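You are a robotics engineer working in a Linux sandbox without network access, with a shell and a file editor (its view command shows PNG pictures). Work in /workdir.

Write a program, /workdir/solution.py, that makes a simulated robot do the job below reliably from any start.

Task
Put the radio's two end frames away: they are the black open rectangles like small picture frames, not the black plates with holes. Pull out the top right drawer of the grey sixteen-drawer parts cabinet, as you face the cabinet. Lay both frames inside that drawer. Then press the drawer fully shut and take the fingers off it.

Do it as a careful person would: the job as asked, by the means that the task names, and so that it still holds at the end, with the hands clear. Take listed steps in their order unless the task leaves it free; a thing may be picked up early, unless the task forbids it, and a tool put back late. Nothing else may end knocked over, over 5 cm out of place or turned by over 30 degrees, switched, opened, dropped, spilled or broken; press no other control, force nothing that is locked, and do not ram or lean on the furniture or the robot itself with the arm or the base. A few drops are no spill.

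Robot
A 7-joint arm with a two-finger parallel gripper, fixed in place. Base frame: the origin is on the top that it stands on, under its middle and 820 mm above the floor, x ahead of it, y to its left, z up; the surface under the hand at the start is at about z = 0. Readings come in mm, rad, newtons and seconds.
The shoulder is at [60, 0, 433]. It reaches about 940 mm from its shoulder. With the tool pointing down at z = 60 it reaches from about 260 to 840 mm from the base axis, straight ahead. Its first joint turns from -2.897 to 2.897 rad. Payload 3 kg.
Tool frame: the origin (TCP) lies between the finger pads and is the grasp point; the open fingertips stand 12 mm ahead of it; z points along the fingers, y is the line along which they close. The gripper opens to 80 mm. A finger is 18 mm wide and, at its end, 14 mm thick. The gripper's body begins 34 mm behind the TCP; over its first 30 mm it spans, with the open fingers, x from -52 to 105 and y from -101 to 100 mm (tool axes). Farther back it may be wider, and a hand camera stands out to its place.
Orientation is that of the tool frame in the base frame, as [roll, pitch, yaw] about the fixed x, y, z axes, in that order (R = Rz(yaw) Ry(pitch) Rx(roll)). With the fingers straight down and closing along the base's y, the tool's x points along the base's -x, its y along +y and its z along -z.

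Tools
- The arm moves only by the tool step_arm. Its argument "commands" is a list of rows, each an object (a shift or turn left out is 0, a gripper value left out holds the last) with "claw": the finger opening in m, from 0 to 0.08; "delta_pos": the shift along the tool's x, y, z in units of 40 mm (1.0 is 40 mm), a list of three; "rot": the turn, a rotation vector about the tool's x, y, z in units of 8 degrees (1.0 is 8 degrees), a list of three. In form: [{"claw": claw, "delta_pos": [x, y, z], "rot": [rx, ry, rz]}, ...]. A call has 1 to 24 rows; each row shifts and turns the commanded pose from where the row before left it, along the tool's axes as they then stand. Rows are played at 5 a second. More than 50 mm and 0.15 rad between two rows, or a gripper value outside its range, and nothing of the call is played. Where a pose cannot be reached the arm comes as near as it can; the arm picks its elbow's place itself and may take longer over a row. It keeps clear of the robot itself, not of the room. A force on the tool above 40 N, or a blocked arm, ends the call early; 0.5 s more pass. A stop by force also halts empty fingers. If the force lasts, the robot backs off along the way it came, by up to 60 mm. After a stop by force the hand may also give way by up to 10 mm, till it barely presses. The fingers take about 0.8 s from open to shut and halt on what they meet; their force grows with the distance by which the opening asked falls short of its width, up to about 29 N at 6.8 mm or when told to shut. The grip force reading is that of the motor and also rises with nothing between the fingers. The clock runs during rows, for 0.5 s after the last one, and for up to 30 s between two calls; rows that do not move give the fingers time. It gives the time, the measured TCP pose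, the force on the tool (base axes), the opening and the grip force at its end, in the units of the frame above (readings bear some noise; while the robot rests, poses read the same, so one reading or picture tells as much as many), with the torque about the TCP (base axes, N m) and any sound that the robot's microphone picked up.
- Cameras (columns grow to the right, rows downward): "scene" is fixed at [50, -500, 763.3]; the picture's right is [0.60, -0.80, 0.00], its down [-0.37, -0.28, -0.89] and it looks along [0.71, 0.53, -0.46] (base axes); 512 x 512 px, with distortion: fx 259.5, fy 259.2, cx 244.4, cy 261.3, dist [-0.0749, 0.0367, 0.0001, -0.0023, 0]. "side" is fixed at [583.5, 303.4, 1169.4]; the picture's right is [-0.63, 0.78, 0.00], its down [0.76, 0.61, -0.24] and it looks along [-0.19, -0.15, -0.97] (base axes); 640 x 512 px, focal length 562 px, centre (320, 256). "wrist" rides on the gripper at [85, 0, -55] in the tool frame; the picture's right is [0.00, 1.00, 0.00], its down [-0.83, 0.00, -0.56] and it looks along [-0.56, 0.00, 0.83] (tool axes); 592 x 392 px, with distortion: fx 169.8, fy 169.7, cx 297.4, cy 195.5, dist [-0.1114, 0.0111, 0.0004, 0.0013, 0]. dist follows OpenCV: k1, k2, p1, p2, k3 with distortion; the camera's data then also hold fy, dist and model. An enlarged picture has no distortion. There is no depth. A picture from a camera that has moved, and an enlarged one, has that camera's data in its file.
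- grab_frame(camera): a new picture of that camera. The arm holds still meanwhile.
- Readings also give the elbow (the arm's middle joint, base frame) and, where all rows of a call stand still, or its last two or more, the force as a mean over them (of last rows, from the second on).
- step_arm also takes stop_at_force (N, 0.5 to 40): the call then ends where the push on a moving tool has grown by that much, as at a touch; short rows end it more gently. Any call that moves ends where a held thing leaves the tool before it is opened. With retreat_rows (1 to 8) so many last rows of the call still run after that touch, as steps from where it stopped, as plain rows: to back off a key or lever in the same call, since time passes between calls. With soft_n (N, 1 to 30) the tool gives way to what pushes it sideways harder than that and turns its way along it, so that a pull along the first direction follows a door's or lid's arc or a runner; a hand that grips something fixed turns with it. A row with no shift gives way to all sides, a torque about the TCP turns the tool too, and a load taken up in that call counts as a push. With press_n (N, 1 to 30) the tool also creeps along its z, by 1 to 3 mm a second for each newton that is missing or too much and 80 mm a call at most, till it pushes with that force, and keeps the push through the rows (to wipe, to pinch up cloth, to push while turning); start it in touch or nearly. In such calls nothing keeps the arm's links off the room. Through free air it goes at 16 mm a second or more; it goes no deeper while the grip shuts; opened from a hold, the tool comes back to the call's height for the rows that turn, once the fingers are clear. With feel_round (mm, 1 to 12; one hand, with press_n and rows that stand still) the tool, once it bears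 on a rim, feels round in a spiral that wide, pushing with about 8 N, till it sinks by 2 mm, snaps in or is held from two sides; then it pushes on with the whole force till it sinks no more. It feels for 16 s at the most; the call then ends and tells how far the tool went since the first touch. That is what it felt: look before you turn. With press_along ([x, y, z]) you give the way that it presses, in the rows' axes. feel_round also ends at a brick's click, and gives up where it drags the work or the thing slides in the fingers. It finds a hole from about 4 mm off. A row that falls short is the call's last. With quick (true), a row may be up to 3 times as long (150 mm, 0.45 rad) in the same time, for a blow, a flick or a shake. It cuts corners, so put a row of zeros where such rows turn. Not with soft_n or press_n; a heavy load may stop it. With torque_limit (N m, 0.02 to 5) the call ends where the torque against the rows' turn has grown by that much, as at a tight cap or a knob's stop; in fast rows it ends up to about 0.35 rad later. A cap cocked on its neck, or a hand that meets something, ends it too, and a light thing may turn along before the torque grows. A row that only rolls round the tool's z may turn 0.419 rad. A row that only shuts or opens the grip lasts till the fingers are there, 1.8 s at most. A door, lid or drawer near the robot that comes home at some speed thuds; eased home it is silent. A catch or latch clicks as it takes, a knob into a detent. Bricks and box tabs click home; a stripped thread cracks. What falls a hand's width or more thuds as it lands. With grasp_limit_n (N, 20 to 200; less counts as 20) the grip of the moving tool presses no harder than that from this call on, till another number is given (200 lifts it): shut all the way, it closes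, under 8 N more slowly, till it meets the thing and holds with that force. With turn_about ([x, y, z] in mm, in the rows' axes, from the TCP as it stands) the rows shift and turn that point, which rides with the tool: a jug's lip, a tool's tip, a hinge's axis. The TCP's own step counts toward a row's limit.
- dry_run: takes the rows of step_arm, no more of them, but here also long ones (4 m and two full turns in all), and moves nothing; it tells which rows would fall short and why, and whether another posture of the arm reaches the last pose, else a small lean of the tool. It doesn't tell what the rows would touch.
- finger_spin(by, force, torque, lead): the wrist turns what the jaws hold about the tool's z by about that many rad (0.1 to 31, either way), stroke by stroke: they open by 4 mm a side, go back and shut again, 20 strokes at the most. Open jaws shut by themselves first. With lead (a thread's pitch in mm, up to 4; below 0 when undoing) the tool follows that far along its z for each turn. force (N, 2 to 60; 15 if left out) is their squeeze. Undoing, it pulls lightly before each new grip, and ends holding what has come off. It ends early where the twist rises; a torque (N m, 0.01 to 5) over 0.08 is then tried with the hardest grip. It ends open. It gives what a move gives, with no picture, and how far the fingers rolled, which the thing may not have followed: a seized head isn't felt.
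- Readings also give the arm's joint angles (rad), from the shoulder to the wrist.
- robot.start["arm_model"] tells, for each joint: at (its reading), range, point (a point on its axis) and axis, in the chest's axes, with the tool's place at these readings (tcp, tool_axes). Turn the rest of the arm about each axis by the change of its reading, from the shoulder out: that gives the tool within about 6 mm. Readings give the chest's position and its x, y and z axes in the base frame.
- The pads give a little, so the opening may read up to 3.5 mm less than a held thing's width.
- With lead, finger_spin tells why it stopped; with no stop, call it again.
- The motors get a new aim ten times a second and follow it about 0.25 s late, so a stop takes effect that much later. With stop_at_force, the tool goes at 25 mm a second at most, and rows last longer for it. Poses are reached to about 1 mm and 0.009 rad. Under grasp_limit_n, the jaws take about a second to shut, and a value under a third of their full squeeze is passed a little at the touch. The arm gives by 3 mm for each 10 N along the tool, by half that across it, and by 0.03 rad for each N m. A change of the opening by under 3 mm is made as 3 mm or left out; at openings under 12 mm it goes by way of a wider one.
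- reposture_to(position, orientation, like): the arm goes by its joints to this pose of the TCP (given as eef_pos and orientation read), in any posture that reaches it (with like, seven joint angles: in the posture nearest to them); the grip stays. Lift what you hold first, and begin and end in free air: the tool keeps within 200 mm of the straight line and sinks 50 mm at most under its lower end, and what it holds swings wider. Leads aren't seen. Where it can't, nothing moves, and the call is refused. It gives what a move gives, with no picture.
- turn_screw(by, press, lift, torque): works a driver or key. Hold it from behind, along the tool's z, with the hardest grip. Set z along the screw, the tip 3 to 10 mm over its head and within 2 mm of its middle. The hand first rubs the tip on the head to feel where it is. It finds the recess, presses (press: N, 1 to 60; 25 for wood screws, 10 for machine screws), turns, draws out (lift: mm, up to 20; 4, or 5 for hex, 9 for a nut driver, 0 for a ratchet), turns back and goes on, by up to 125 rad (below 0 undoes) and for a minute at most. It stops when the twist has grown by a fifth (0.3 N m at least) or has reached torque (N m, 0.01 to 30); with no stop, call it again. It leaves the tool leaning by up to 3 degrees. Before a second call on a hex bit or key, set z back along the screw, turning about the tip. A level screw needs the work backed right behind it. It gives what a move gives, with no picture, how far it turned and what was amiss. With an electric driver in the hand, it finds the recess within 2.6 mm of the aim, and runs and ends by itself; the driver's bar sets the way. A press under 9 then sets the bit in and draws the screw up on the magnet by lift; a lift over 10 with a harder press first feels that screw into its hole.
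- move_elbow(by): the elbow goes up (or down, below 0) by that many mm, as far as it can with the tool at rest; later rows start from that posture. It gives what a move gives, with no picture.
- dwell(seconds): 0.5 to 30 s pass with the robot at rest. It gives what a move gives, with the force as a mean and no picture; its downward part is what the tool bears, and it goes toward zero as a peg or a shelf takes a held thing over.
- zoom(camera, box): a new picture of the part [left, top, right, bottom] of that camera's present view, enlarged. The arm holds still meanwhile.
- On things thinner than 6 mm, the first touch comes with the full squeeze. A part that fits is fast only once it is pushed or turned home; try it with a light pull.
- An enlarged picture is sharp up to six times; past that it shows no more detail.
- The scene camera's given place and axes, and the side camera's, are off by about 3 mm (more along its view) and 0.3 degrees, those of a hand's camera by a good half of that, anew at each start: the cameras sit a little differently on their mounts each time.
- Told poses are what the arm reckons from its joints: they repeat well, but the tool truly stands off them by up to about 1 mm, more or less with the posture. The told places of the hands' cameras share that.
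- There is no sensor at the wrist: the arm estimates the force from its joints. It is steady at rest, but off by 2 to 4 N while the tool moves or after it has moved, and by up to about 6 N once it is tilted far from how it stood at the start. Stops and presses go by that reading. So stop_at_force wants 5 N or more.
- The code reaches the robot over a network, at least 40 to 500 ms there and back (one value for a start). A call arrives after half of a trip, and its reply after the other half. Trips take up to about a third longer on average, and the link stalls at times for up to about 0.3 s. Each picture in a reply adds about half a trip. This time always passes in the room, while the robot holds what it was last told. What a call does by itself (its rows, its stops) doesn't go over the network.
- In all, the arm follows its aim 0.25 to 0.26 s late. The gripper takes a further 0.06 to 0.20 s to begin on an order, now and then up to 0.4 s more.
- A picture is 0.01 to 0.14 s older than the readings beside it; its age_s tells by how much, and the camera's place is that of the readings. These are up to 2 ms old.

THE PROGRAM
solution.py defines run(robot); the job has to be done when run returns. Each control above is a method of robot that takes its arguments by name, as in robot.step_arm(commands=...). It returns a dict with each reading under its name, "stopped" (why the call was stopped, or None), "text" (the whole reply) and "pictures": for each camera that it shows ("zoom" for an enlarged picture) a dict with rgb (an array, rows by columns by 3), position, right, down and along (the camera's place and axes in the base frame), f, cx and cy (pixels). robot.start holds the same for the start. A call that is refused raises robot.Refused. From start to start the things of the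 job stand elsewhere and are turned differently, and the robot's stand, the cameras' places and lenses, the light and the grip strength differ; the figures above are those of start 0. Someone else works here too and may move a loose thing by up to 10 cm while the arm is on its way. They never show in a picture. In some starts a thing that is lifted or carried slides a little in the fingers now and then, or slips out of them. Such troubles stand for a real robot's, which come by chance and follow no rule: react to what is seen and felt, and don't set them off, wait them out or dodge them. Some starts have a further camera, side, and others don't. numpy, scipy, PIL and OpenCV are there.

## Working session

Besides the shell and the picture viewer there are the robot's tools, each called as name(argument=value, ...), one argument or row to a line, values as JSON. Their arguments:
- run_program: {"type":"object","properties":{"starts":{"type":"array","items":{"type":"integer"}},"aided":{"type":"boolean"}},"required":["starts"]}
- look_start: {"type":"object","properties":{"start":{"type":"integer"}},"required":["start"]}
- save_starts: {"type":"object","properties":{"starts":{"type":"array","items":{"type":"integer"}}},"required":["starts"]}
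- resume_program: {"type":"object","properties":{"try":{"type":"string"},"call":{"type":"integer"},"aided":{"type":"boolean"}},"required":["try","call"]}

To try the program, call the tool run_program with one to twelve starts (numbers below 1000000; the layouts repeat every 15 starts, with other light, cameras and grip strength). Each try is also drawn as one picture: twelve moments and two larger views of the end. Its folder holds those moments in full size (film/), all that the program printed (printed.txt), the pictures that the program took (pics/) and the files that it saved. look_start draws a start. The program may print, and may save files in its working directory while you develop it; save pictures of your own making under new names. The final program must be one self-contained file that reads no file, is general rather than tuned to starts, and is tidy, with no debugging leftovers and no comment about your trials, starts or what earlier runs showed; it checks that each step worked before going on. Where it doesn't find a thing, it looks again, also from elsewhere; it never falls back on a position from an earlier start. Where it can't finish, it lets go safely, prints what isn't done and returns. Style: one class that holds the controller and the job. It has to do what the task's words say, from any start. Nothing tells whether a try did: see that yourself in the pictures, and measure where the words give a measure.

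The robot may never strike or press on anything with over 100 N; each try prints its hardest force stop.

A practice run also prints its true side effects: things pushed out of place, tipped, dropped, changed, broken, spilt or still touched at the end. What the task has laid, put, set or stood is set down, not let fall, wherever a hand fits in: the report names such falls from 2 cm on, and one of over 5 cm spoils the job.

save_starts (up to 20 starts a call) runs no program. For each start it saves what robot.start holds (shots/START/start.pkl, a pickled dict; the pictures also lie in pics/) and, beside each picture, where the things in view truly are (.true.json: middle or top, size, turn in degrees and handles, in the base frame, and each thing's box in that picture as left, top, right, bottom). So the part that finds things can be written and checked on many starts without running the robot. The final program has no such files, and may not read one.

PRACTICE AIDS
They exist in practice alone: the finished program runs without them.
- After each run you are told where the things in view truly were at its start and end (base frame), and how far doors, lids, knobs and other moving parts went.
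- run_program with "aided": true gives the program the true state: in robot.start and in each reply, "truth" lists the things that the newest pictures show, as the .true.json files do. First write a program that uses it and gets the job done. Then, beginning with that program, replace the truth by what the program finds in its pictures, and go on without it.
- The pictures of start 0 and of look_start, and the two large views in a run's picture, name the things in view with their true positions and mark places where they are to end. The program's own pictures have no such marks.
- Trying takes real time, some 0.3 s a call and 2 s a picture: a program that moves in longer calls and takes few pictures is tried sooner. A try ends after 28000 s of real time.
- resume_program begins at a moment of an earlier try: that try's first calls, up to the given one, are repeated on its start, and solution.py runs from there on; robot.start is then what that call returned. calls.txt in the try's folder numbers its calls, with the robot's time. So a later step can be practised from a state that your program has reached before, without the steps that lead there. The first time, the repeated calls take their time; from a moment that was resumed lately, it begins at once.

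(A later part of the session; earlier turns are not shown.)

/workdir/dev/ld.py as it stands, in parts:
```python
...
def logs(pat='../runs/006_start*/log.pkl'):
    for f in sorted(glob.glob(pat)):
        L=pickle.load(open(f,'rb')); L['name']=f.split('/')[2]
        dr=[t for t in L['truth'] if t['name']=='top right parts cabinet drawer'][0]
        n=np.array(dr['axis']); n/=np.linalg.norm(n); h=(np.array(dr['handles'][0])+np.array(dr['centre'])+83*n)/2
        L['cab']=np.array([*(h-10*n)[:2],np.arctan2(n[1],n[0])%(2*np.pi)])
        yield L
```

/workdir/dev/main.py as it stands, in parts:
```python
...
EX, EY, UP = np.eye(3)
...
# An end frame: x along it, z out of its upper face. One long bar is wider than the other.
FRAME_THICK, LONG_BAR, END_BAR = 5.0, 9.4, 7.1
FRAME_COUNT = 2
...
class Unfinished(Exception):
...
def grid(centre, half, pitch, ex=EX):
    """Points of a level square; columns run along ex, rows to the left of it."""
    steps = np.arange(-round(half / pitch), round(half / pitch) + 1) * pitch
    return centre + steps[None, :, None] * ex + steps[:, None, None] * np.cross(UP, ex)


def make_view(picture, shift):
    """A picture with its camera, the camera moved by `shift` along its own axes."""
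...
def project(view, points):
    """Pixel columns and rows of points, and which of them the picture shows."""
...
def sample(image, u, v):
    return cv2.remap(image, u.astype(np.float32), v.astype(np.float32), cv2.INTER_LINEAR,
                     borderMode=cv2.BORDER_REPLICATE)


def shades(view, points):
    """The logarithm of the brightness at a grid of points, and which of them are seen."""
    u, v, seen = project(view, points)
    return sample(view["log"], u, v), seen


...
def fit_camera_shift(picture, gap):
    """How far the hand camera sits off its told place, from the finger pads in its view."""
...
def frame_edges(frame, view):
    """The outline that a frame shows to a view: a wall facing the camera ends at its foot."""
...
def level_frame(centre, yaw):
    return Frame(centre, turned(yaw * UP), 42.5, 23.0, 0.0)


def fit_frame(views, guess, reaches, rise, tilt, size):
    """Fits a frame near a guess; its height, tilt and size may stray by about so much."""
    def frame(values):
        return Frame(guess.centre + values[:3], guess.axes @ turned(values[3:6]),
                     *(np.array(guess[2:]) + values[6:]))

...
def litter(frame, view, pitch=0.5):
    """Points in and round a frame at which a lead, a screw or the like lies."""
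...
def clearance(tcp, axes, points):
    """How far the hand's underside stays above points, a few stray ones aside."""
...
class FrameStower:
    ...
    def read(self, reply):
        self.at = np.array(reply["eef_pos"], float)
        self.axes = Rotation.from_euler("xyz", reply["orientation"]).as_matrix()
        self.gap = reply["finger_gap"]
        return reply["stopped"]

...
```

```bash
cd /workdir; sed -n 268,545p dev/main.py
```

```text
            else:
                u_up, v_up, _ = project(view, floor + (z + 1) * UP)
                angle = np.angle(slope * (u_up - u - 1j * (v_up - v)))
                upright -= weight * np.cos(2 * angle) / len(upright_heights)
    return level, cv2.GaussianBlur(upright, (0, 0), 0.8)


def find_cabinet(views):
    """The cabinet's pose, searched for all round the robot, and the share of its edges found."""
    pitch, outline = 5.0, outline_edges()
    floor = grid(np.zeros(3), 1200, pitch)
    level, upright = edge_maps(views, floor, {a[2] for a, _, _ in outline})
    size, middle = floor.shape[:2], floor.shape[0] // 2
    faces_robot = (np.linalg.norm(floor, axis=2) < 1000) & (floor[..., 0] < -250)

    def at(image, x, y):
        return np.roll(image, (-round(y / pitch), -round(x / pitch)), axis=(0, 1))

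    peaks = []
    for yaw in np.radians(np.arange(0, 360, 2.0)):
        turn = cv2.getRotationMatrix2D((middle, middle), np.degrees(yaw), 1)
        lines = {z: cv2.warpAffine((ways * np.exp(-2j * yaw)).real.astype(np.float32), turn, size)
                 for z, ways in level.items()}
        posts = cv2.warpAffine(upright, turn, size)
        score = sum(at(posts, 0, COLUMN / 2 - k * COLUMN) for k in range(5))
        for a, b, _ in outline:
            length = np.abs(np.subtract(a, b)[:2] / pitch).astype(int) | 1
            line = cv2.blur(lines[a[2]], tuple(length.tolist()))
            score += (1 if a[0] == b[0] else -1) * at(line, (a[0] + b[0]) / 2, (a[1] + b[1]) / 2)
        score[~faces_robot] = -np.inf
        for _ in range(2):
            row, column = np.unravel_index(np.argmax(score), size)
            peaks.append((score[row, column], [*turned(yaw * UP) @ floor[row, column], yaw]))
            score[max(row - 9, 0):row + 10, max(column - 9, 0):column + 10] = -np.inf
    poses = []
    for _, pose in sorted(peaks, key=lambda peak: -peak[0]):
        if all(np.linalg.norm(np.subtract(pose, other)[:2]) > 45 for other in poses):
            poses.append(pose)
    edges = outline + front_edges(range(4), range(4))
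    return max((fit_cabinet(views, edges, pose, [15, 15, 2, 0.05], (14, 8, 5))
                for pose in poses[:10]), key=lambda fit: fit[1])


# ---------------------------------------------------------------- the frames

def spot_frames(view, centre, half, pitch=1.5):
    """Dark open rectangles on the level square round `centre`, as (score, centre, yaw)."""
    points = grid(centre, half, pitch)
    size, middle, pad = points.shape[0], points.shape[0] // 2, round(52 / pitch)
    top, seen = shades(view, points)
    usable = cv2.erode(seen.astype(np.uint8), np.ones((pad, pad), np.uint8))

    def at(image, x, y):
        row, column = pad + round(y / pitch), pad + round(x / pitch)
        return image[row:row + size, column:column + size]

    peaks = []
    for yaw in np.radians(np.arange(0, 180, 5.0)):
        turn = cv2.getRotationMatrix2D((middle, middle), np.degrees(yaw), 1)
        image = cv2.warpAffine(top, turn, (size, size), borderMode=cv2.BORDER_REPLICATE)
        along, across = (np.pad(cv2.blur(image, (round(x / pitch) | 1, round(y / pitch) | 1)),
                                pad, mode="edge") for x, y in ((19, 4), (4, 19)))
        strips = [[at(along, x, side * y) for y in (19, 6, 29)]
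                  for side in (-1, 1) for x in (-21, 0, 21)]
        strips += [[at(across, side * x, 0) for x in (39, 27, 49)] for side in (-1, 1)]
        inner = np.clip([inside - bar for bar, inside, _ in strips], -0.5, 0.5)
        outer = np.clip([outside - bar for bar, _, outside in strips], -0.5, 0.5)
        score = (inner.mean(axis=0) + outer.mean(axis=0) + np.sort(inner, axis=0)[1]) / 1.5
        score[cv2.warpAffine(usable, turn, (size, size), flags=cv2.INTER_NEAREST) == 0] = -1
        tips = (score == cv2.dilate(score, np.ones((9, 9), np.uint8))) & (score > 0.45)
        for row, column in np.argwhere(tips):
            offset = turned(yaw * UP) @ np.array([column - middle, row - middle, 0]) * pitch
            peaks.append((float(score[row, column]), centre + offset, yaw))
    found = []
    for peak in sorted(peaks, key=lambda peak: -peak[0]):
        if all(np.linalg.norm(peak[1] - other[1]) > 25 for other in found):
            found.append(peak)
    return found


def frame_edges(frame, view):
    """The outline that a frame shows to a view: a wall facing the camera ends at its foot."""
    eye = (view["eye"] - frame.centre) @ frame.axes
    points, tangents, ways = [], [], []
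    for side in (-1, 1):
        for way, along, distance, span in (
                (side * EY, EX, frame.width, 36),
                (-side * EY, EX, LONG_BAR - frame.width - side * frame.skew, 27),
                (side * EX, EY, frame.length, 16),
                (-side * EX, EY, END_BAR - frame.length, 7)):
            foot = -FRAME_THICK * (eye @ way > distance)
            steps = np.linspace(-span, span, span // 2 + 4)
            points.append(way * distance + foot * UP + steps[:, None] * along)
            tangents.append(np.tile(along, (len(steps), 1)))
            ways.append(np.tile(way, (len(steps), 1)))
    turn = frame.axes.T
    return np.vstack(points) @ turn + frame.centre, np.vstack(tangents) @ turn, np.vstack(ways) @ turn


def level_frame(centre, yaw):
    return Frame(centre, turned(yaw * UP), 42.5, 23.0, 0.0)


def fit_frame(views, guess, reaches, rise, tilt, size):
    """Fits a frame near a guess; its height, tilt and size may stray by about so much."""
    def frame(values):
        return Frame(guess.centre + values[:3], guess.axes @ turned(values[3:6]),
                     *(np.array(guess[2:]) + values[6:]))

    spread = [6, 6, rise, tilt, tilt, 0.15, 0.5 * size, size, 2 * size]
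    values, share = fit_edges(views, lambda trial, view: frame_edges(frame(trial), view),
                              np.zeros(9), spread, reaches, 0.15)
    return frame(values), share


def is_black(frame, view):
    """Whether a frame's bars are clearly darker than the rest of the picture."""
    x, y = np.meshgrid(np.linspace(-30, 30, 12), [4 - frame.width, frame.width - 4])
    bars, _ = shades(view, frame.centre + np.dstack([x, y, 0 * x]) @ frame.axes.T)
    return np.median(bars) < np.median(view["log"]) - 0.25


def stereo_heights(first, second, centre, half, cell):
    """The height of what stands on each cell of a square, from two views; nan if not seen."""
    base = (second["eye"] - first["eye"]) * FLAT
    points = grid(centre, half + 90, 1.0, unit(base))
    images = [shades(view, points) for view in (first, second)]
    matcher = cv2.StereoSGBM_create(-16, 80, 5, 200, 1600, 1, 0, 8, 40, 2, cv2.STEREO_SGBM_MODE_HH)
    slip = matcher.compute(*(np.uint8(np.clip((top - 2.3) * 75, 0, 255) * seen)
                             for top, seen in images)) / 16
    good = (slip > -16) & cv2.erode(np.uint8(images[0][1]), np.ones((7, 7))).astype(bool)
    nearer = slip[good] / (np.linalg.norm(base) + slip[good])
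    cloud = points[good] + (first["eye"] - points[good]) * nearer[:, None]
    size = 2 * round(half / cell) + 1
    cells = np.round((cloud - centre)[:, :2] / cell).astype(int) + size // 2
    inside = ((cells >= 0) & (cells < size)).all(axis=1)
    heights = np.full((size, size), np.nan, np.float32)
    np.fmax.at(heights, (cells[inside, 1], cells[inside, 0]), cloud[inside, 2])
    return heights


def standing_things(views, centre, half=140, cell=2.0):
    """Points on the tops of the things round `centre`, from three views in an L."""
    heights = np.fmin(stereo_heights(views[0], views[1], centre, half, cell),
                      stereo_heights(views[2], views[1], centre, half, cell))
    heights = cv2.medianBlur(np.nan_to_num(heights, nan=centre[2]), 3)
    tall = heights > centre[2] + 8
    return grid(centre * FLAT, half, cell)[tall] + heights[tall][:, None] * UP


def litter(frame, view, pitch=0.5):
    """Points in and round a frame at which a lead, a screw or the like lies."""
    local = grid(-FRAME_THICK * UP, 75, pitch)
    points = frame.centre + local @ frame.axes.T
    top, seen = shades(view, points)
    top = cv2.GaussianBlur(top, (0, 0), 1.5)
    bars = np.zeros(top.shape, bool)
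    eye = (view["eye"] - frame.centre) @ frame.axes
    for z in (-FRAME_THICK, 0):
        x, y, _ = np.moveaxis(local + (eye - local) * (z + FRAME_THICK) / (eye[2] + FRAME_THICK), 2, 0)
        bars |= ((np.abs(x) < frame.length + 1.2) & (np.abs(y) < frame.width + 1.2)
                 & ((np.abs(x) > frame.length - END_BAR - 1.2)
                    | (np.abs(y - frame.skew) > frame.width - LONG_BAR - 1.2)))
    usual = np.median(top[seen & ~bars])
    top[bars] = usual
    ground = cv2.medianBlur(np.uint8(np.clip((top - usual) * 80 + 128, 0, 255)), 41)
    odd = np.abs(top - usual - (ground - 128.0) / 80) > 0.3
    return points[seen & ~bars & (odd | (top < usual - 0.55))]


def clearance(tcp, axes, points):
    """How far the hand's underside stays above points, a few stray ones aside."""
    x, y, z = ((points - tcp) @ axes).T
    gaps = np.full(len(points), np.inf)
    for low, high, half, underside in UNDERSIDE:
        under = (x > low - 3) & (x < high + 3) & (np.abs(y) < half + 3)
        gaps[under] = np.minimum(gaps[under], z[under] - underside)
    return np.sort(np.append(gaps, np.full(6, 50.0)))[5]


def jaw_opening(bar_width):
    return bar_width + 9.0


def plan_grasps(frame, things, scraps):
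    """Ways to pinch one bar of a frame, one finger in its opening, the best first."""
    sites = [(x * EX + (side * (frame.width - LONG_BAR / 2) + frame.skew / 2) * EY, EX,
              LONG_BAR - side * frame.skew, 0.05 * abs(x) + 0.3 * side * frame.skew)
             for side in (-1, 1) for x in range(-15, 16, 5)]
    sites += [(side * (frame.length - END_BAR / 2) * EX + 0.4 * frame.skew * EY, EY, END_BAR, 14.0)
              for side in (-1, 1)]
    steep = frame.axes[2, 2] < np.cos(np.radians(7))
    grasps = []
    for place, along, width, cost in sites:
        bar = frame.centre + frame.axes @ place
        for way in (frame.axes @ along, -frame.axes @ along):
            down = -frame.axes[:, 2]
            axes = np.column_stack([way, np.cross(down, way), down]) if steep else tool_axes(way)
            turn = twist(bar, axes)
            if not TWIST_RANGE[0] < turn < TWIST_RANGE[1]:
                continue
            x, y, _ = np.abs((scraps - bar) @ axes).T
            in_the_way = np.sum((x < FINGER_HALF + 2) & (y < jaw_opening(width) / 2 + TIP_THICK + 2))
            room = clearance(bar + axes[:, 2] * (FRAME_THICK - FINGERTIP), axes, things)
            grasps.append(Grasp(cost + 0.8 * abs(turn) + min(in_the_way / 3, 25)
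                                + 0.1 * max(0, 20 - room) + 2 * min(max(0, 2 - room), 25),
                                bar, axes, width, along is EY))
    return sorted(grasps, key=lambda grasp: grasp.cost)


# ---------------------------------------------------------------- the controller and the job

class FrameStower:
    def __init__(self, robot):
        self.robot = robot
        self.read(robot.start)
        self.aim, self.aim_axes = self.at, self.axes
        self.camera_shift = np.zeros(3)
        self.lens = make_view(robot.start["pictures"]["wrist"], self.camera_shift)
        self.cabinet = None        # x, y, z, yaw
        self.opening = 0.0
        self.sightings = []        # where frames were last seen
        self.failed_grasps = []
        self.stowed = 0

    # ---- moving

    def read(self, reply):
        self.at = np.array(reply["eef_pos"], float)
        self.axes = Rotation.from_euler("xyz", reply["orientation"]).as_matrix()
        self.gap = reply["finger_gap"]
        return reply["stopped"]

    def follow(self, poses, **options):
        """Plays one row for each pose. Tells whether the last was reached without a stop."""
        for first in range(0, len(poses), 24):
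            path, rows = [(self.aim, self.aim_axes)] + poses[first:first + 24], []
            for (place, axes), (next_place, next_axes) in zip(path, path[1:]):
                turn = Rotation.from_matrix(axes.T @ next_axes).as_rotvec(degrees=True)
                rows.append({"delta_pos": ((next_place - place) @ axes / 40).tolist(),
                             "rot": (turn / 8).tolist()})
            stopped = self.read(self.robot.step_arm(commands=rows, **options))
            self.aim, self.aim_axes = path[-1]
            if stopped or np.linalg.norm(self.at - self.aim) > 6:
                self.aim, self.aim_axes = self.at, self.axes
                return False
        return True

    def line(self, place, axes=None, step=35.0, **options):
        """A straight move."""
        axes = self.aim_axes if axes is None else axes
        turn = Rotation.from_matrix(self.aim_axes.T @ axes).as_rotvec()
        count = 1 + int(max(np.linalg.norm(place - self.aim) / step, np.linalg.norm(turn) / 0.13))
        return self.follow([(self.aim + (place - self.aim) * t, self.aim_axes @ turned(turn * t))
                            for t in np.arange(1, count + 1) / count], **options)

    def swing(self, place, axes, step=40.0):
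        """A move round the base that starts and ends softly and keeps the wrist in its span."""
        ends = np.array([[bearing(p - SHOULDER), np.linalg.norm((p - SHOULDER)[:2]), p[2], twist(p, a)]
                         for p, a in ((self.aim, self.aim_axes), (place, axes))])
        leans = [Rotation.from_matrix(tool_axes(a[:, 0]).T @ a).as_rotvec()
                 for a in (self.aim_axes, axes)]
        change = ends[1] - ends[0]
        length = np.linalg.norm([change[0] * ends[:, 1].max(), change[1], change[2]])
        angle = abs(change[0] + change[3]) + np.linalg.norm(leans[1] - leans[0])
        count = 1 + int(np.pi / 2 * max(length / step, angle / 0.14))
        poses = []
        for t in (1 - np.cos(np.pi * np.arange(1, count + 1) / count)) / 2:
            azimuth, radius, z, turn = ends[0] + change * t
            poses.append((SHOULDER + radius * heading(azimuth) + z * UP,
                          tool_axes(-heading(azimuth + turn))
                          @ turned(leans[0] + (leans[1] - leans[0]) * t)))
        return self.follow(poses)

    def reposture(self, place, axes):
        """Goes to a pose by the joints, into the posture with the elbow straight up."""
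        like = [bearing(place - SHOULDER), -0.2, 0, 2.2, 0, 1.0, -twist(place, axes)]
        stopped = self.read(self.robot.reposture_to(
```

```bash
cd /workdir; sed -n 545,590p dev/main.py; cd dev; python t11.py
```

```text
        stopped = self.read(self.robot.reposture_to(
            position=place.tolist(), like=[float(angle) for angle in like],
            orientation=Rotation.from_matrix(axes).as_euler("xyz").tolist()))
        self.aim, self.aim_axes = place, axes
        if stopped or np.linalg.norm(self.at - place) > 6:
            self.aim, self.aim_axes = self.at, self.axes
            raise Unfinished("the arm was stopped on its way")

    def travel(self, place, axes):
        """Takes the empty hand to a pose: up, across at a safe height, and down."""
        safe = HIGH if self.near_cabinet(self.aim) or self.near_cabinet(place) else LOW
        if self.aim[2] < safe - 5:
            self.line(self.aim * FLAT + safe * UP)
        above = place * FLAT + max(place[2], safe) * UP
        if not self.swing(above, axes):
            self.line(self.aim * FLAT + max(self.aim[2], HIGH + 60) * UP)
            self.reposture(place * FLAT + max(place[2], HIGH + 60) * UP, axes)
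        if np.linalg.norm(self.aim - place) > 0.5 and not self.line(place, axes):
            raise Unfinished("the hand could not get to where it had to")

    def set_jaws(self, opening):
        self.read(self.robot.step_arm(commands=[{"claw": float(opening) / 1000}]))

    # ---- looking

    def picture(self, box=None):
        if box is None:
            return self.robot.grab_frame(camera="wrist")["pictures"]["wrist"]
        return self.robot.zoom(camera="wrist", box=box)["pictures"]["zoom"]

    def box_round(self, points):
        """The part of the hand camera's view that holds these points."""
        lens = dict(self.lens, eye=CAMERA_AT, axes=CAMERA_AXES)
        u, v, _ = project(lens, (points.reshape(-1, 3) - self.at) @ self.axes)
        rows, columns = lens["grey"].shape
        return [int(np.clip(u.min(), 0, columns - 40)), int(np.clip(v.min(), 0, rows - 40)),
                int(np.clip(u.max(), 40, columns)), int(np.clip(v.max(), 40, rows))]

    def look(self, centre=None, half=0.0):
        """The hand camera's view, enlarged to the level square round `centre` if given."""
        box = None
        if centre is not None:
            box = self.box_round(grid(centre, half, half, unit(self.axes[:, 0] * FLAT)))
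        return make_view(self.picture(box), self.camera_shift)

    def calibrate(self):
006_start20 0.99 0.2 True [(np.float64(10.9), False, np.float64(-0.6)), (np.float64(25.3), False, np.float64(-0.6))]
006_start20 1.0 0.2 True [(np.float64(9.6), False, np.float64(4.1)), (np.float64(10.3), False, np.float64(4.1))]
006_start22 0.96 0.2 True [(np.float64(24.4), False, np.float64(50.0)), (np.float64(24.7), False, np.float64(50.0))]
006_start23 1.0 0.2 True [(np.float64(8.3), False, np.float64(0.3)), (np.float64(23.3), False, np.float64(50.0))]
006_start23 0.99 0.2 True [(np.float64(24.5), False, np.float64(50.0)), (np.float64(24.7), False, np.float64(50.0))]
006_start25 1.0 0.2 True [(np.float64(24.4), False, np.float64(23.5)), (np.float64(24.7), False, np.float64(23.9))]
006_start26 0.92 0.2 True [(np.float64(24.4), False, np.float64(48.2)), (np.float64(24.7), False, np.float64(48.6))]
006_start29 0.99 0.2 True [(np.float64(40.1), True, np.float64(9.7)), (np.float64(40.8), True, np.float64(2.7))]
006_start33 0.99 0.2 True [(np.float64(6.8), False, np.float64(4.6)), (np.float64(6.9), False, np.float64(4.6))]
006_start36 0.96 0.2 True [(np.float64(24.6), False, np.float64(19.1)), (np.float64(24.7), False, np.float64(23.0))]
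```

View /workdir/dev/m.png

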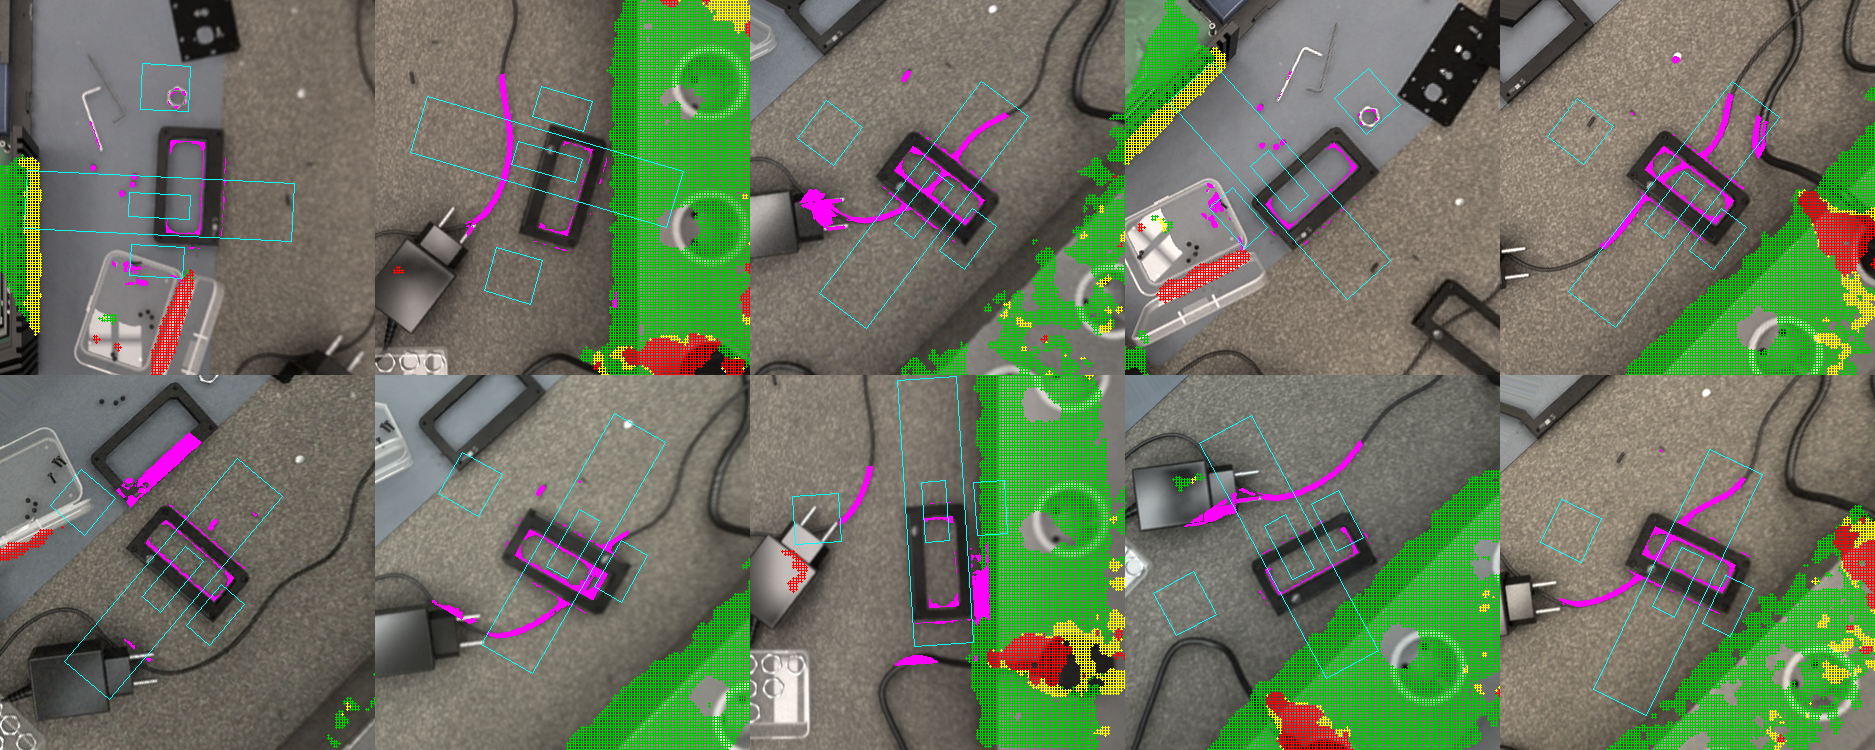

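```bash
cd /workdir/dev; cat > t12.py <<'EOF'
from main import *; from ld import *; import time
np.set_printoptions(precision=1,suppress=True,linewidth=200)
tiles=[]
for L in logs():
    s=fit_camera_shift(L['fing'],L['fing']['gap'])[0]
    for k,f in enumerate(L['frames']):
        if L['name'][-2:] not in('20','23','29'): continue
        V=[make_view(L[f'f{k}_{j}'],s) for j in range(3)]; C=make_view(L[f'c{k}'],s)
        fr,sh=fit_frame(V+[C],level_frame(np.array(f['centre'])+[0,0,2],np.radians(f['yaw'])),(9,5,3,1.5),12,.15,1)
        print(L['name'],f['name'],f['size'],fr.centre,2*fr.length,2*fr.width,fr.skew,(C['eye']-fr.centre)@fr.axes)
        local=grid(np.zeros(3),55,.2)[100:-100]; P=fr.centre+local@fr.axes.T; u,v,_=project(C,P)
        im=cv2.convertScaleAbs(sample(L[f'c{k}']['rgb'][:,:,::-1].copy(),u,v),alpha=1.8)
        pts=frame_edges(fr,C)[0]; e=(C['eye']-fr.centre)@fr.axes; q=(pts-fr.centre)@fr.axes; q=e+(q-e)*(e[2]/(e[2]-q[:,2]))[:,None]
        for a,b in np.round((q-local[0,0])[:,:2]/.2).astype(int): cv2.circle(im,(a,b),1,(0,0,255),-1)
        tiles.append(im)
cv2.imwrite('m.png',np.vstack([np.hstack(tiles[k:k+3]) for k in range(0,len(tiles),3)]))
EOF
python t12.py
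```

```text
006_start20 end frame [86.0, 48.0, 5.0] [ 418.2 -155.2    5.8] 86.00276586889588 47.83813370252106 -1.9941961775876529 [-22.6 -49.1 175.4]
006_start20 end frame [84.0, 44.0, 5.0] [605.4 -63.    3.3] 84.46930901275579 44.64771723158841 2.1921061265569213 [-20.7 -50.1 178.3]
006_start23 end frame [86.0, 48.0, 5.0] [442.  149.5   6.5] 85.87534197935554 47.74389712397731 -2.0111720245860334 [-23.  -49.7 179.4]
006_start23 end frame [84.0, 44.0, 5.0] [560.1 258.3   7.2] 84.12294234747975 44.28895042966306 2.1149927704748404 [ 57.8  -9.  177. ]
006_start29 end frame [86.0, 48.0, 5.0] [ 417.9 -156.6    5.9] 86.07945648015652 47.86237256148542 -1.9900472715841908 [-23.9 -47.2 176.9]
006_start29 end frame [84.0, 44.0, 5.0] [614.8 -10.4   5. ] 83.8995547500855 44.20888282907897 2.1773972204328484 [  2.8 -47.7 179.4]
```

View /workdir/dev/m.png

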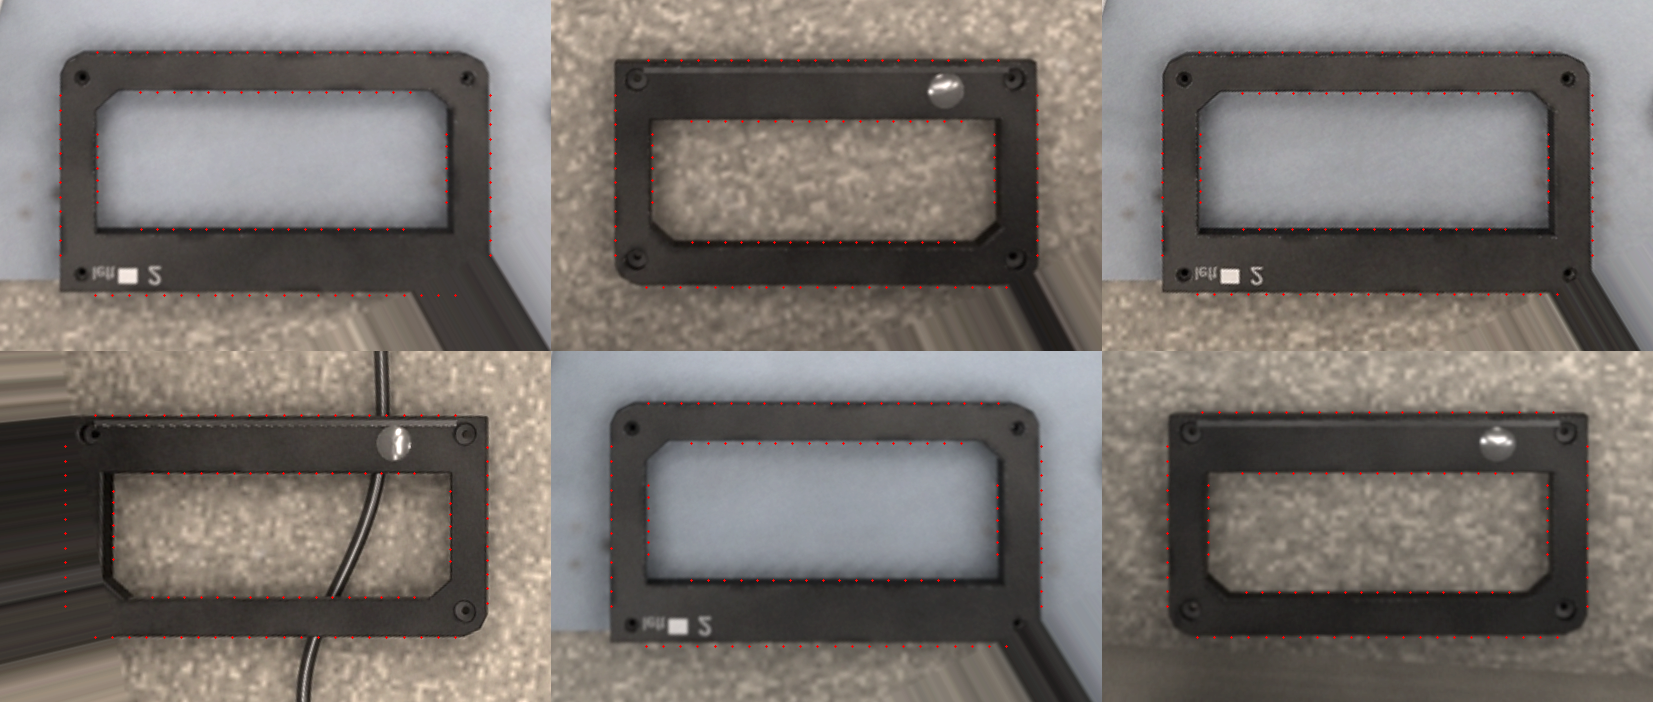

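```bash
cd /workdir/dev; python - <<'EOF'
s=open('main.py').read()
a=s.index('def litter('); b=s.index('def clearance(')
s=s[:a]+'''def litter(frame, view, pitch=0.5, margin=2.0):
    """Points in and round a frame at which a lead, a screw or the like lies."""
    local = grid(-FRAME_THICK * UP, 75, pitch)
    points = frame.centre + local @ frame.axes.T
    top, seen = shades(view, points)
    top = cv2.GaussianBlur(top, (0, 0), 1.0)
    bars = np.zeros(top.shape, bool)
    eye = (view["eye"] - frame.centre) @ frame.axes
    for rise in (0, FRAME_THICK):
        x, y, _ = np.moveaxis(local + (eye - local) * rise / (eye[2] + FRAME_THICK), 2, 0)
        to_end = frame.length - END_BAR - np.abs(x)
        to_side = frame.width - LONG_BAR - np.abs(y - frame.skew)
        opening = (np.minimum(to_end, to_side) > margin) & (to_end + to_side > CHAMFER + 2 * margin)
        bars |= (np.abs(x) < frame.length + margin) & (np.abs(y) < frame.width + margin) & ~opening
    top -= np.median(top[seen & ~bars])
    top[bars] = 0
    ground = (cv2.medianBlur(np.uint8(np.clip(top * 80 + 128, 0, 255)), 41) - 128.0) / 80
    return points[seen & ~bars & ((top - ground < -0.55) | (top - ground > 0.45) | (top < -0.85))]


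'''+s[b:]
s=s.replace("FRAME_THICK, LONG_BAR, END_BAR = 5.0, 9.4, 7.1","FRAME_THICK, LONG_BAR, END_BAR, CHAMFER = 5.0, 9.4, 7.1, 5.0")
open('main.py','w').write(s)
EOF
python t11.py; cp main.py ../solution.py
```

```text
006_start20 0.99 0.2 True [(np.float64(1.0), False, np.float64(50.0)), (np.float64(1.2), False, np.float64(43.6))]
006_start20 1.0 0.2 True [(np.float64(3.3), False, np.float64(4.1)), (np.float64(4.0), False, np.float64(4.1))]
006_start22 0.96 0.2 True [(np.float64(-0.1), False, np.float64(50.0)), (np.float64(0.2), False, np.float64(50.0))]
006_start23 1.0 0.1 True [(np.float64(1.0), False, np.float64(50.0)), (np.float64(1.3), False, np.float64(45.0))]
006_start23 0.99 0.1 True [(np.float64(-0.5), False, np.float64(50.0)), (np.float64(-0.3), False, np.float64(50.0))]
006_start25 1.0 0.2 True [(np.float64(-0.6), False, np.float64(23.5)), (np.float64(-0.3), False, np.float64(23.9))]
006_start26 0.92 0.2 True [(np.float64(-0.6), False, np.float64(48.2)), (np.float64(-0.3), False, np.float64(48.6))]
006_start29 0.99 0.2 True [(np.float64(15.1), True, np.float64(9.7)), (np.float64(15.8), True, np.float64(2.7))]
006_start33 0.99 0.2 True [(np.float64(3.3), False, np.float64(4.5)), (np.float64(3.5), False, np.float64(4.5))]
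006_start36 0.96 0.2 True [(np.float64(-0.4), False, np.float64(19.1)), (np.float64(-0.3), False, np.float64(23.0))]
```

View /workdir/dev/m.png

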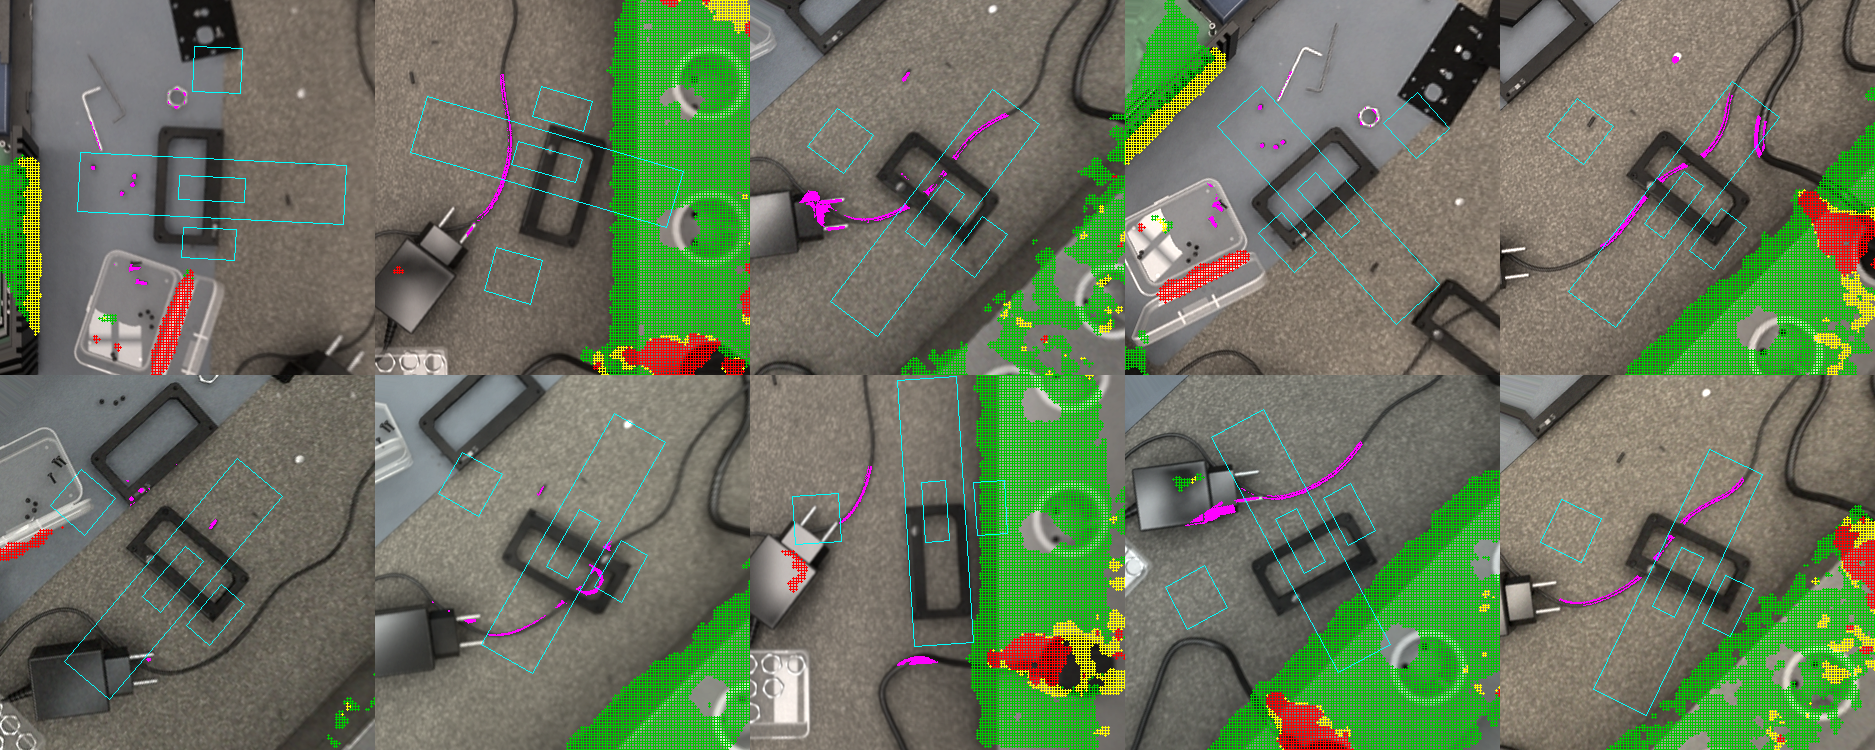

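run_program(
  starts=[0,22,29],
)

```text
start 0: the program ran to its end; ended at 272 s after 191 calls; force stops 0; side effects: none; picture: runs/007_start0/film.png
truly, at the start (base frame, mm): top right parts cabinet drawer middle [665.0, 415.0, 248.0], slid to 0.0 (shut 0.0, open 125.0); end frame middle [418.0, -106.0, 4.0], turned -87.0 degrees; end frame middle [587.0, -86.0, 4.0], turned 77.0 degrees
truly, at the end (base frame, mm): top right parts cabinet drawer middle [542.0, 415.0, 248.0], slid to 122.8 (shut 0.0, open 125.0); end frame middle [418.0, -106.0, 4.0], turned -87.0 degrees; top right parts cabinet drawer inside top [544.0, 415.0, 231.0], turned -90.0 degrees; end frame middle [587.0, -86.0, 4.0], turned 77.0 degrees; scale's tare key middle [304.0, 461.0, 20.0], slid to -0.0 (shut 0.0, open 2.0); scale's power key middle [304.0, 539.0, 20.0], slid to -0.0 (shut 0.0, open 2.0); parts scale middle [355.0, 500.0, 12.0], turned -90.0 degrees; blue AA cell middle [205.0, 490.0, 9.0], turned 0.0 degrees; green AA cell middle [205.0, 510.0, 9.0], turned -2.0 degrees; red AA cell middle [205.0, 470.0, 9.0], turned 2.0 degrees; orange AA cell middle [205.0, 450.0, 9.0], turned -2.0 degrees; blue cell tray middle [205.0, 460.0, 7.0], turned -90.0 degrees; purple AA cell middle [205.0, 430.0, 9.0], turned 0.0 degrees; black AA cell middle [205.0, 410.0, 9.0], turned 2.0 degrees; cell tester middle [249.0, 320.0, 14.0], turned -90.0 degrees; red battery recycling tub middle [220.0, 680.0, 28.0], turned -90.0 degrees
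truly, parts that move: top right parts cabinet drawer slides from 0 (shut) to 125 (open) mm: 0 at the start, 0 to 122.8 on the way, 122.8 at the end; clear screw box lid turns from 0 (shut) to 175 (open) degrees: 95 at the start, 95 to 95 on the way, 95 at the end; top third parts cabinet drawer slides from 0 (shut) to 125 (open) mm: 0 at the start, 0 to 0 on the way, 0 at the end; top second parts cabinet drawer slides from 0 (shut) to 125 (open) mm: 0 at the start, 0 to 0 on the way, 0 at the end; second third parts cabinet drawer slides from 0 (shut) to 125 (open) mm: 0 at the start, 0 to 0 on the way, 0 at the end; second right parts cabinet drawer slides from 0 (shut) to 125 (open) mm: 0 at the start, 0 to 0 on the way, 0 at the end; second second parts cabinet drawer slides from 0 (shut) to 125 (open) mm: 0 at the start, 0 to 0 on the way, 0 at the end; top left parts cabinet drawer slides from 0 (shut) to 125 (open) mm: 0 at the start, 0 to 0 on the way, 0 at the end
cabinet [664.5 414.6  -1.4] 179.95909774815766 [[ 305.  518.    5.]
 [ 286.  474.   50.]
 [ 586.  -86.    5.]
 [ 417. -106.    5.]]
pulled 122.80004009702868
opening 121.99020347651785 0.8571428571428571
frame [299.7 491.8  21.5]
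grasp [316.9 491.7  23.5] 0.1 10.2 False 0.48
hover [ 0.4  0.6 -0. ] 0.4051724137931034
frame [299.6 495.1  22. ]
grasp [316.8 495.   23.5] 0.1 10.3 False 0.48
hover [ 0.7  1.7 -0. ] 0.39655172413793105
frame [300.  497.2  21.6]
grasp [317.2 497.2  22.4] 0.1 10.4 False 0.47
hover [0.4 1.2 0. ] 0.3879310344827586
frame [299.6 496.8  22. ]
grasp [316.8 496.8  23.5] 0.1 10.3 False 0.48
hover [ 1.   2.4 -0. ] 0.39655172413793105
frame [299.7 496.5  22.7]
grasp [316.9 496.4  24.3] 0.1 10.3 False 0.48
hover [0.7 2.  0. ] 0.4482758620689655
frame [299.8 496.9  22.3]
grasp [317.  496.9  23.6] 0.1 10.3 False 0.48
hover [ 0.8  2.  -0. ] 0.43103448275862066
frame [299.7 496.9  21.9]
grasp [316.9 496.8  23.5] 0.1 10.3 False 0.48
hover [0.7 0.9 0. ] 0.39655172413793105
frame [300.1 496.8  21.6]
grasp [317.3 496.8  23. ] 0.1 10.3 False 0.48
hover [0.5 1.1 0. ] 0.3879310344827586
frame [300.  496.8  22.2]
grasp [317.2 496.7  23. ] 0.1 10.3 False 0.48
hover [0.6 0.6 0. ] 0.41379310344827586
frame [299.8 496.8  23.3]
grasp [316.9 496.8  23.9] 0.1 10.3 False 0.47
hover [ 0.7  1.9 -0. ] 0.43103448275862066
frame [299.7 496.8  22.5]
grasp [316.9 496.8  24. ] 0.1 10.3 False 0.48
hover [0.5 0.9 0. ] 0.41379310344827586
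Not done: a frame could not be picked up

start 22: the program ran to its end; ended at 58 s after 29 calls; force stops 1, the hardest at 51 N; side effects: cabinet drawer16 is still touched; picture: runs/007_start22/film.png
truly, at the start (base frame, mm): top right parts cabinet drawer middle [212.0, 728.0, 248.0], slid to 0.0 (shut 0.0, open 125.0); end frame middle [406.0, 185.0, 4.0], turned -42.0 degrees; end frame middle [474.0, 330.0, 5.0], turned -143.0 degrees
truly, at the end (base frame, mm): top right parts cabinet drawer middle [128.0, 644.0, 248.0], slid to 119.0 (shut 0.0, open 125.0); end frame middle [406.0, 185.0, 4.0], turned -42.0 degrees; top right parts cabinet drawer inside top [129.0, 645.0, 231.0], turned -45.0 degrees; end frame middle [474.0, 330.0, 5.0], turned -143.0 degrees; red toroid core middle [111.0, 752.0, 235.0], turned -32.0 degrees; quartz crystal middle [182.0, 679.0, 160.0], turned -49.0 degrees; red toroid core middle [123.0, 780.0, 235.0], turned -35.0 degrees; quartz crystal middle [192.0, 714.0, 160.0], turned -31.0 degrees; spare control knob middle [105.0, 759.0, 165.0], turned -53.0 degrees; top third parts cabinet drawer middle [143.0, 797.0, 248.0], slid to 0.0 (shut 0.0, open 125.0); red toroid core middle [145.0, 798.0, 235.0], turned -36.0 degrees; second right parts cabinet drawer middle [212.0, 728.0, 175.0], slid to 0.0 (shut 0.0, open 125.0); spare control knob middle [122.0, 779.0, 165.0], turned -48.0 degrees; second third parts cabinet drawer middle [143.0, 797.0, 175.0], slid to 0.0 (shut 0.0, open 125.0); red toroid core middle [155.0, 825.0, 235.0], turned -60.0 degrees; hexagon coax adapter middle [176.0, 687.0, 91.0], turned -57.0 degrees
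truly, parts that move: top right parts cabinet drawer slides from 0 (shut) to 125 (open) mm: 0 at the start, 0 to 122.4 on the way, 119 at the end; clear screw box lid turns from 0 (shut) to 175 (open) degrees: 95 at the start, 95 to 95 on the way, 95 at the end; second right parts cabinet drawer slides from 0 (shut) to 125 (open) mm: 0 at the start, 0 to 0 on the way, 0 at the end; charger's contact lid turns from 0 (shut) to 110 (open) degrees: -0 at the start, -0 to -0 on the way, -0 at the end; top third parts cabinet drawer slides from 0 (shut) to 125 (open) mm: 0 at the start, 0 to 0 on the way, 0 at the end; top second parts cabinet drawer slides from 0 (shut) to 125 (open) mm: 0 at the start, 0 to 0 on the way, 0 at the end; second third parts cabinet drawer slides from 0 (shut) to 125 (open) mm: 0 at the start, 0 to 0 on the way, 0 at the end; second second parts cabinet drawer slides from 0 (shut) to 125 (open) mm: 0 at the start, 0 to 0 on the way, 0 at the end
cabinet [212.4 729.1  -0.8] 224.96201525245428 [[406. 186.   5.]
 [476. 332.   5.]]
pulled 122.47068007456038
opening 67.22533562908241 0.7804878048780488
Not done: the hand could not get to where it had to

start 29: the program ran to its end; ended at 168 s after 98 calls; force stops 0; side effects: none; picture: runs/007_start29/film.png
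truly, at the start (base frame, mm): top right parts cabinet drawer middle [665.0, 365.0, 248.0], slid to 0.0 (shut 0.0, open 125.0); end frame middle [418.0, -156.0, 4.0], turned -87.0 degrees; top right parts cabinet drawer inside top [667.0, 365.0, 231.0], turned -90.0 degrees; end frame middle [615.0, -10.0, 3.0], turned -94.0 degrees
truly, at the end (base frame, mm): top right parts cabinet drawer middle [665.0, 365.0, 248.0], slid to -0.0 (shut 0.0, open 125.0); end frame middle [646.0, 378.0, 233.0], turned -180.0 degrees; end frame middle [643.0, 348.0, 237.0], turned -180.0 degrees; red toroid core middle [610.0, 453.0, 235.0], turned -77.0 degrees; red toroid core middle [639.0, 464.0, 235.0], turned -80.0 degrees; top third parts cabinet drawer middle [665.0, 462.0, 248.0], slid to 0.0 (shut 0.0, open 125.0); quartz crystal middle [609.0, 351.0, 160.0], turned -94.0 degrees; second right parts cabinet drawer middle [665.0, 365.0, 175.0], slid to 0.0 (shut 0.0, open 125.0); spare control knob middle [611.0, 462.0, 165.0], turned -98.0 degrees; second third parts cabinet drawer middle [665.0, 462.0, 175.0], slid to 0.0 (shut 0.0, open 125.0); top second parts cabinet drawer middle [665.0, 559.0, 248.0], slid to 0.0 (shut 0.0, open 125.0); hexagon coax adapter middle [611.0, 361.0, 91.0], turned -102.0 degrees; third right parts cabinet drawer middle [665.0, 365.0, 102.0], slid to 0.0 (shut 0.0, open 125.0); second second parts cabinet drawer middle [665.0, 559.0, 175.0], slid to 0.0 (shut 0.0, open 125.0); third third parts cabinet drawer middle [665.0, 462.0, 102.0], slid to 0.0 (shut 0.0, open 125.0); white power resistor middle [611.0, 473.0, 89.0], turned -108.0 degrees
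truly, parts that move: top right parts cabinet drawer slides from 0 (shut) to 125 (open) mm: 0 at the start, 0 to 123 on the way, -0 at the end; top third parts cabinet drawer slides from 0 (shut) to 125 (open) mm: 0 at the start, 0 to 0 on the way, 0 at the end; top second parts cabinet drawer slides from 0 (shut) to 125 (open) mm: 0 at the start, 0 to 0 on the way, 0 at the end; second third parts cabinet drawer slides from 0 (shut) to 125 (open) mm: 0 at the start, 0 to 0 on the way, 0 at the end; second right parts cabinet drawer slides from 0 (shut) to 125 (open) mm: 0 at the start, 0 to 0 on the way, 0 at the end; second second parts cabinet drawer slides from 0 (shut) to 125 (open) mm: 0 at the start, 0 to 0 on the way, 0 at the end; top left parts cabinet drawer slides from 0 (shut) to 125 (open) mm: 0 at the start, 0 to 0 on the way, 0 at the end; third third parts cabinet drawer slides from 0 (shut) to 125 (open) mm: 0 at the start, 0 to 0 on the way, 0 at the end
cabinet [666.2 364.3  -1.2] 180.09203246348048 [[ 418. -158.    5.]
 [ 615.  -12.    5.]]
pulled 122.90000207966447
opening 122.68320552586201 0.9857142857142858
frame [ 417.3 -156.6    6.4]
grasp [ 435.4 -155.7    6.4] 1.0 11.3 False 2.01
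hover [ 1.2  0.1 -0. ] 1.0
depth 4.527304128068481 [-0.5  0.3 -7.5]
gap 10.3
carried True 10.3
in hand [ 0.7 17.9  7.5] [ 0.5 19.2  7.3] [ 1.5 -1.1  1. ] 0.9166666666666666
laid True [ 66.6   4.4 257.4] 10.3
frame [614.8 -10.7   3.4]
grasp [598.4  -9.7   3.1] 2.2 11.6 False 1.53
hover [0.7 1.  0. ] 0.9741379310344828
depth 3.0035146923749068 [ 0.6 -1.1 -9. ]
gap 10.3
carried True 10.3
in hand [ -0.6 -15.3   8.8] [ -0.4 -16.    8.8] [-0.9 -0.9 -0.3] 1.0
laid True [ 69.7  -1.7 257.6] 10.3
pushed 0.10331290710490873
opening 8.216916360960322 0.8857142857142857
pushed 0.0026705285836514264
opening 8.105518609772853 0.8428571428571429
Not done: the drawer still stands out by 8 mm
```

```bash
cd /workdir; ls runs/007_start22/pics runs/007_start29/pics | grep png | tr '\n' ' '; cat runs/007_start22/calls.txt | cut -c1-200 | tail -15; ls runs/007_start22
```

```text
000_scene.png 000_side.png 000_wrist.png 002_zoom.png 003_zoom.png 004_wrist.png 007_zoom.png 008_wrist.png 011_zoom.png 012_wrist.png 017_zoom.png 020_zoom.png 035_zoom.png 000_scene.png 000_side.png 000_wrist.png 002_zoom.png 003_zoom.png 004_wrist.png 007_zoom.png 008_wrist.png 011_zoom.png 012_wrist.png 016_zoom.png 018_zoom.png 033_zoom.png 037_zoom.png 039_zoom.png 041_zoom.png 042_zoom.png 048_zoom.png 061_zoom.png 067_zoom.png 071_zoom.png 073_zoom.png 075_zoom.png 076_zoom.png 082_zoom.png 093_zoom.png 099_zoom.png 110_zoom.png 121_zoom.png 15 37.4 s zoom
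16 38.4 s step_arm
17 39.6 s step_arm
18 40.5 s step_arm
19 42.3 s step_arm
20 44.0 s step_arm
21 49.3 s step_arm
22 50.1 s step_arm
23 51.2 s step_arm
24 52.0 s step_arm
25 53.1 s step_arm
26 54.5 s step_arm
27 54.5 s zoom
28 56.1 s step_arm
29 57.7 s step_arm
calls.txt
film
film.png
pics
printed.txt
solution.py
```

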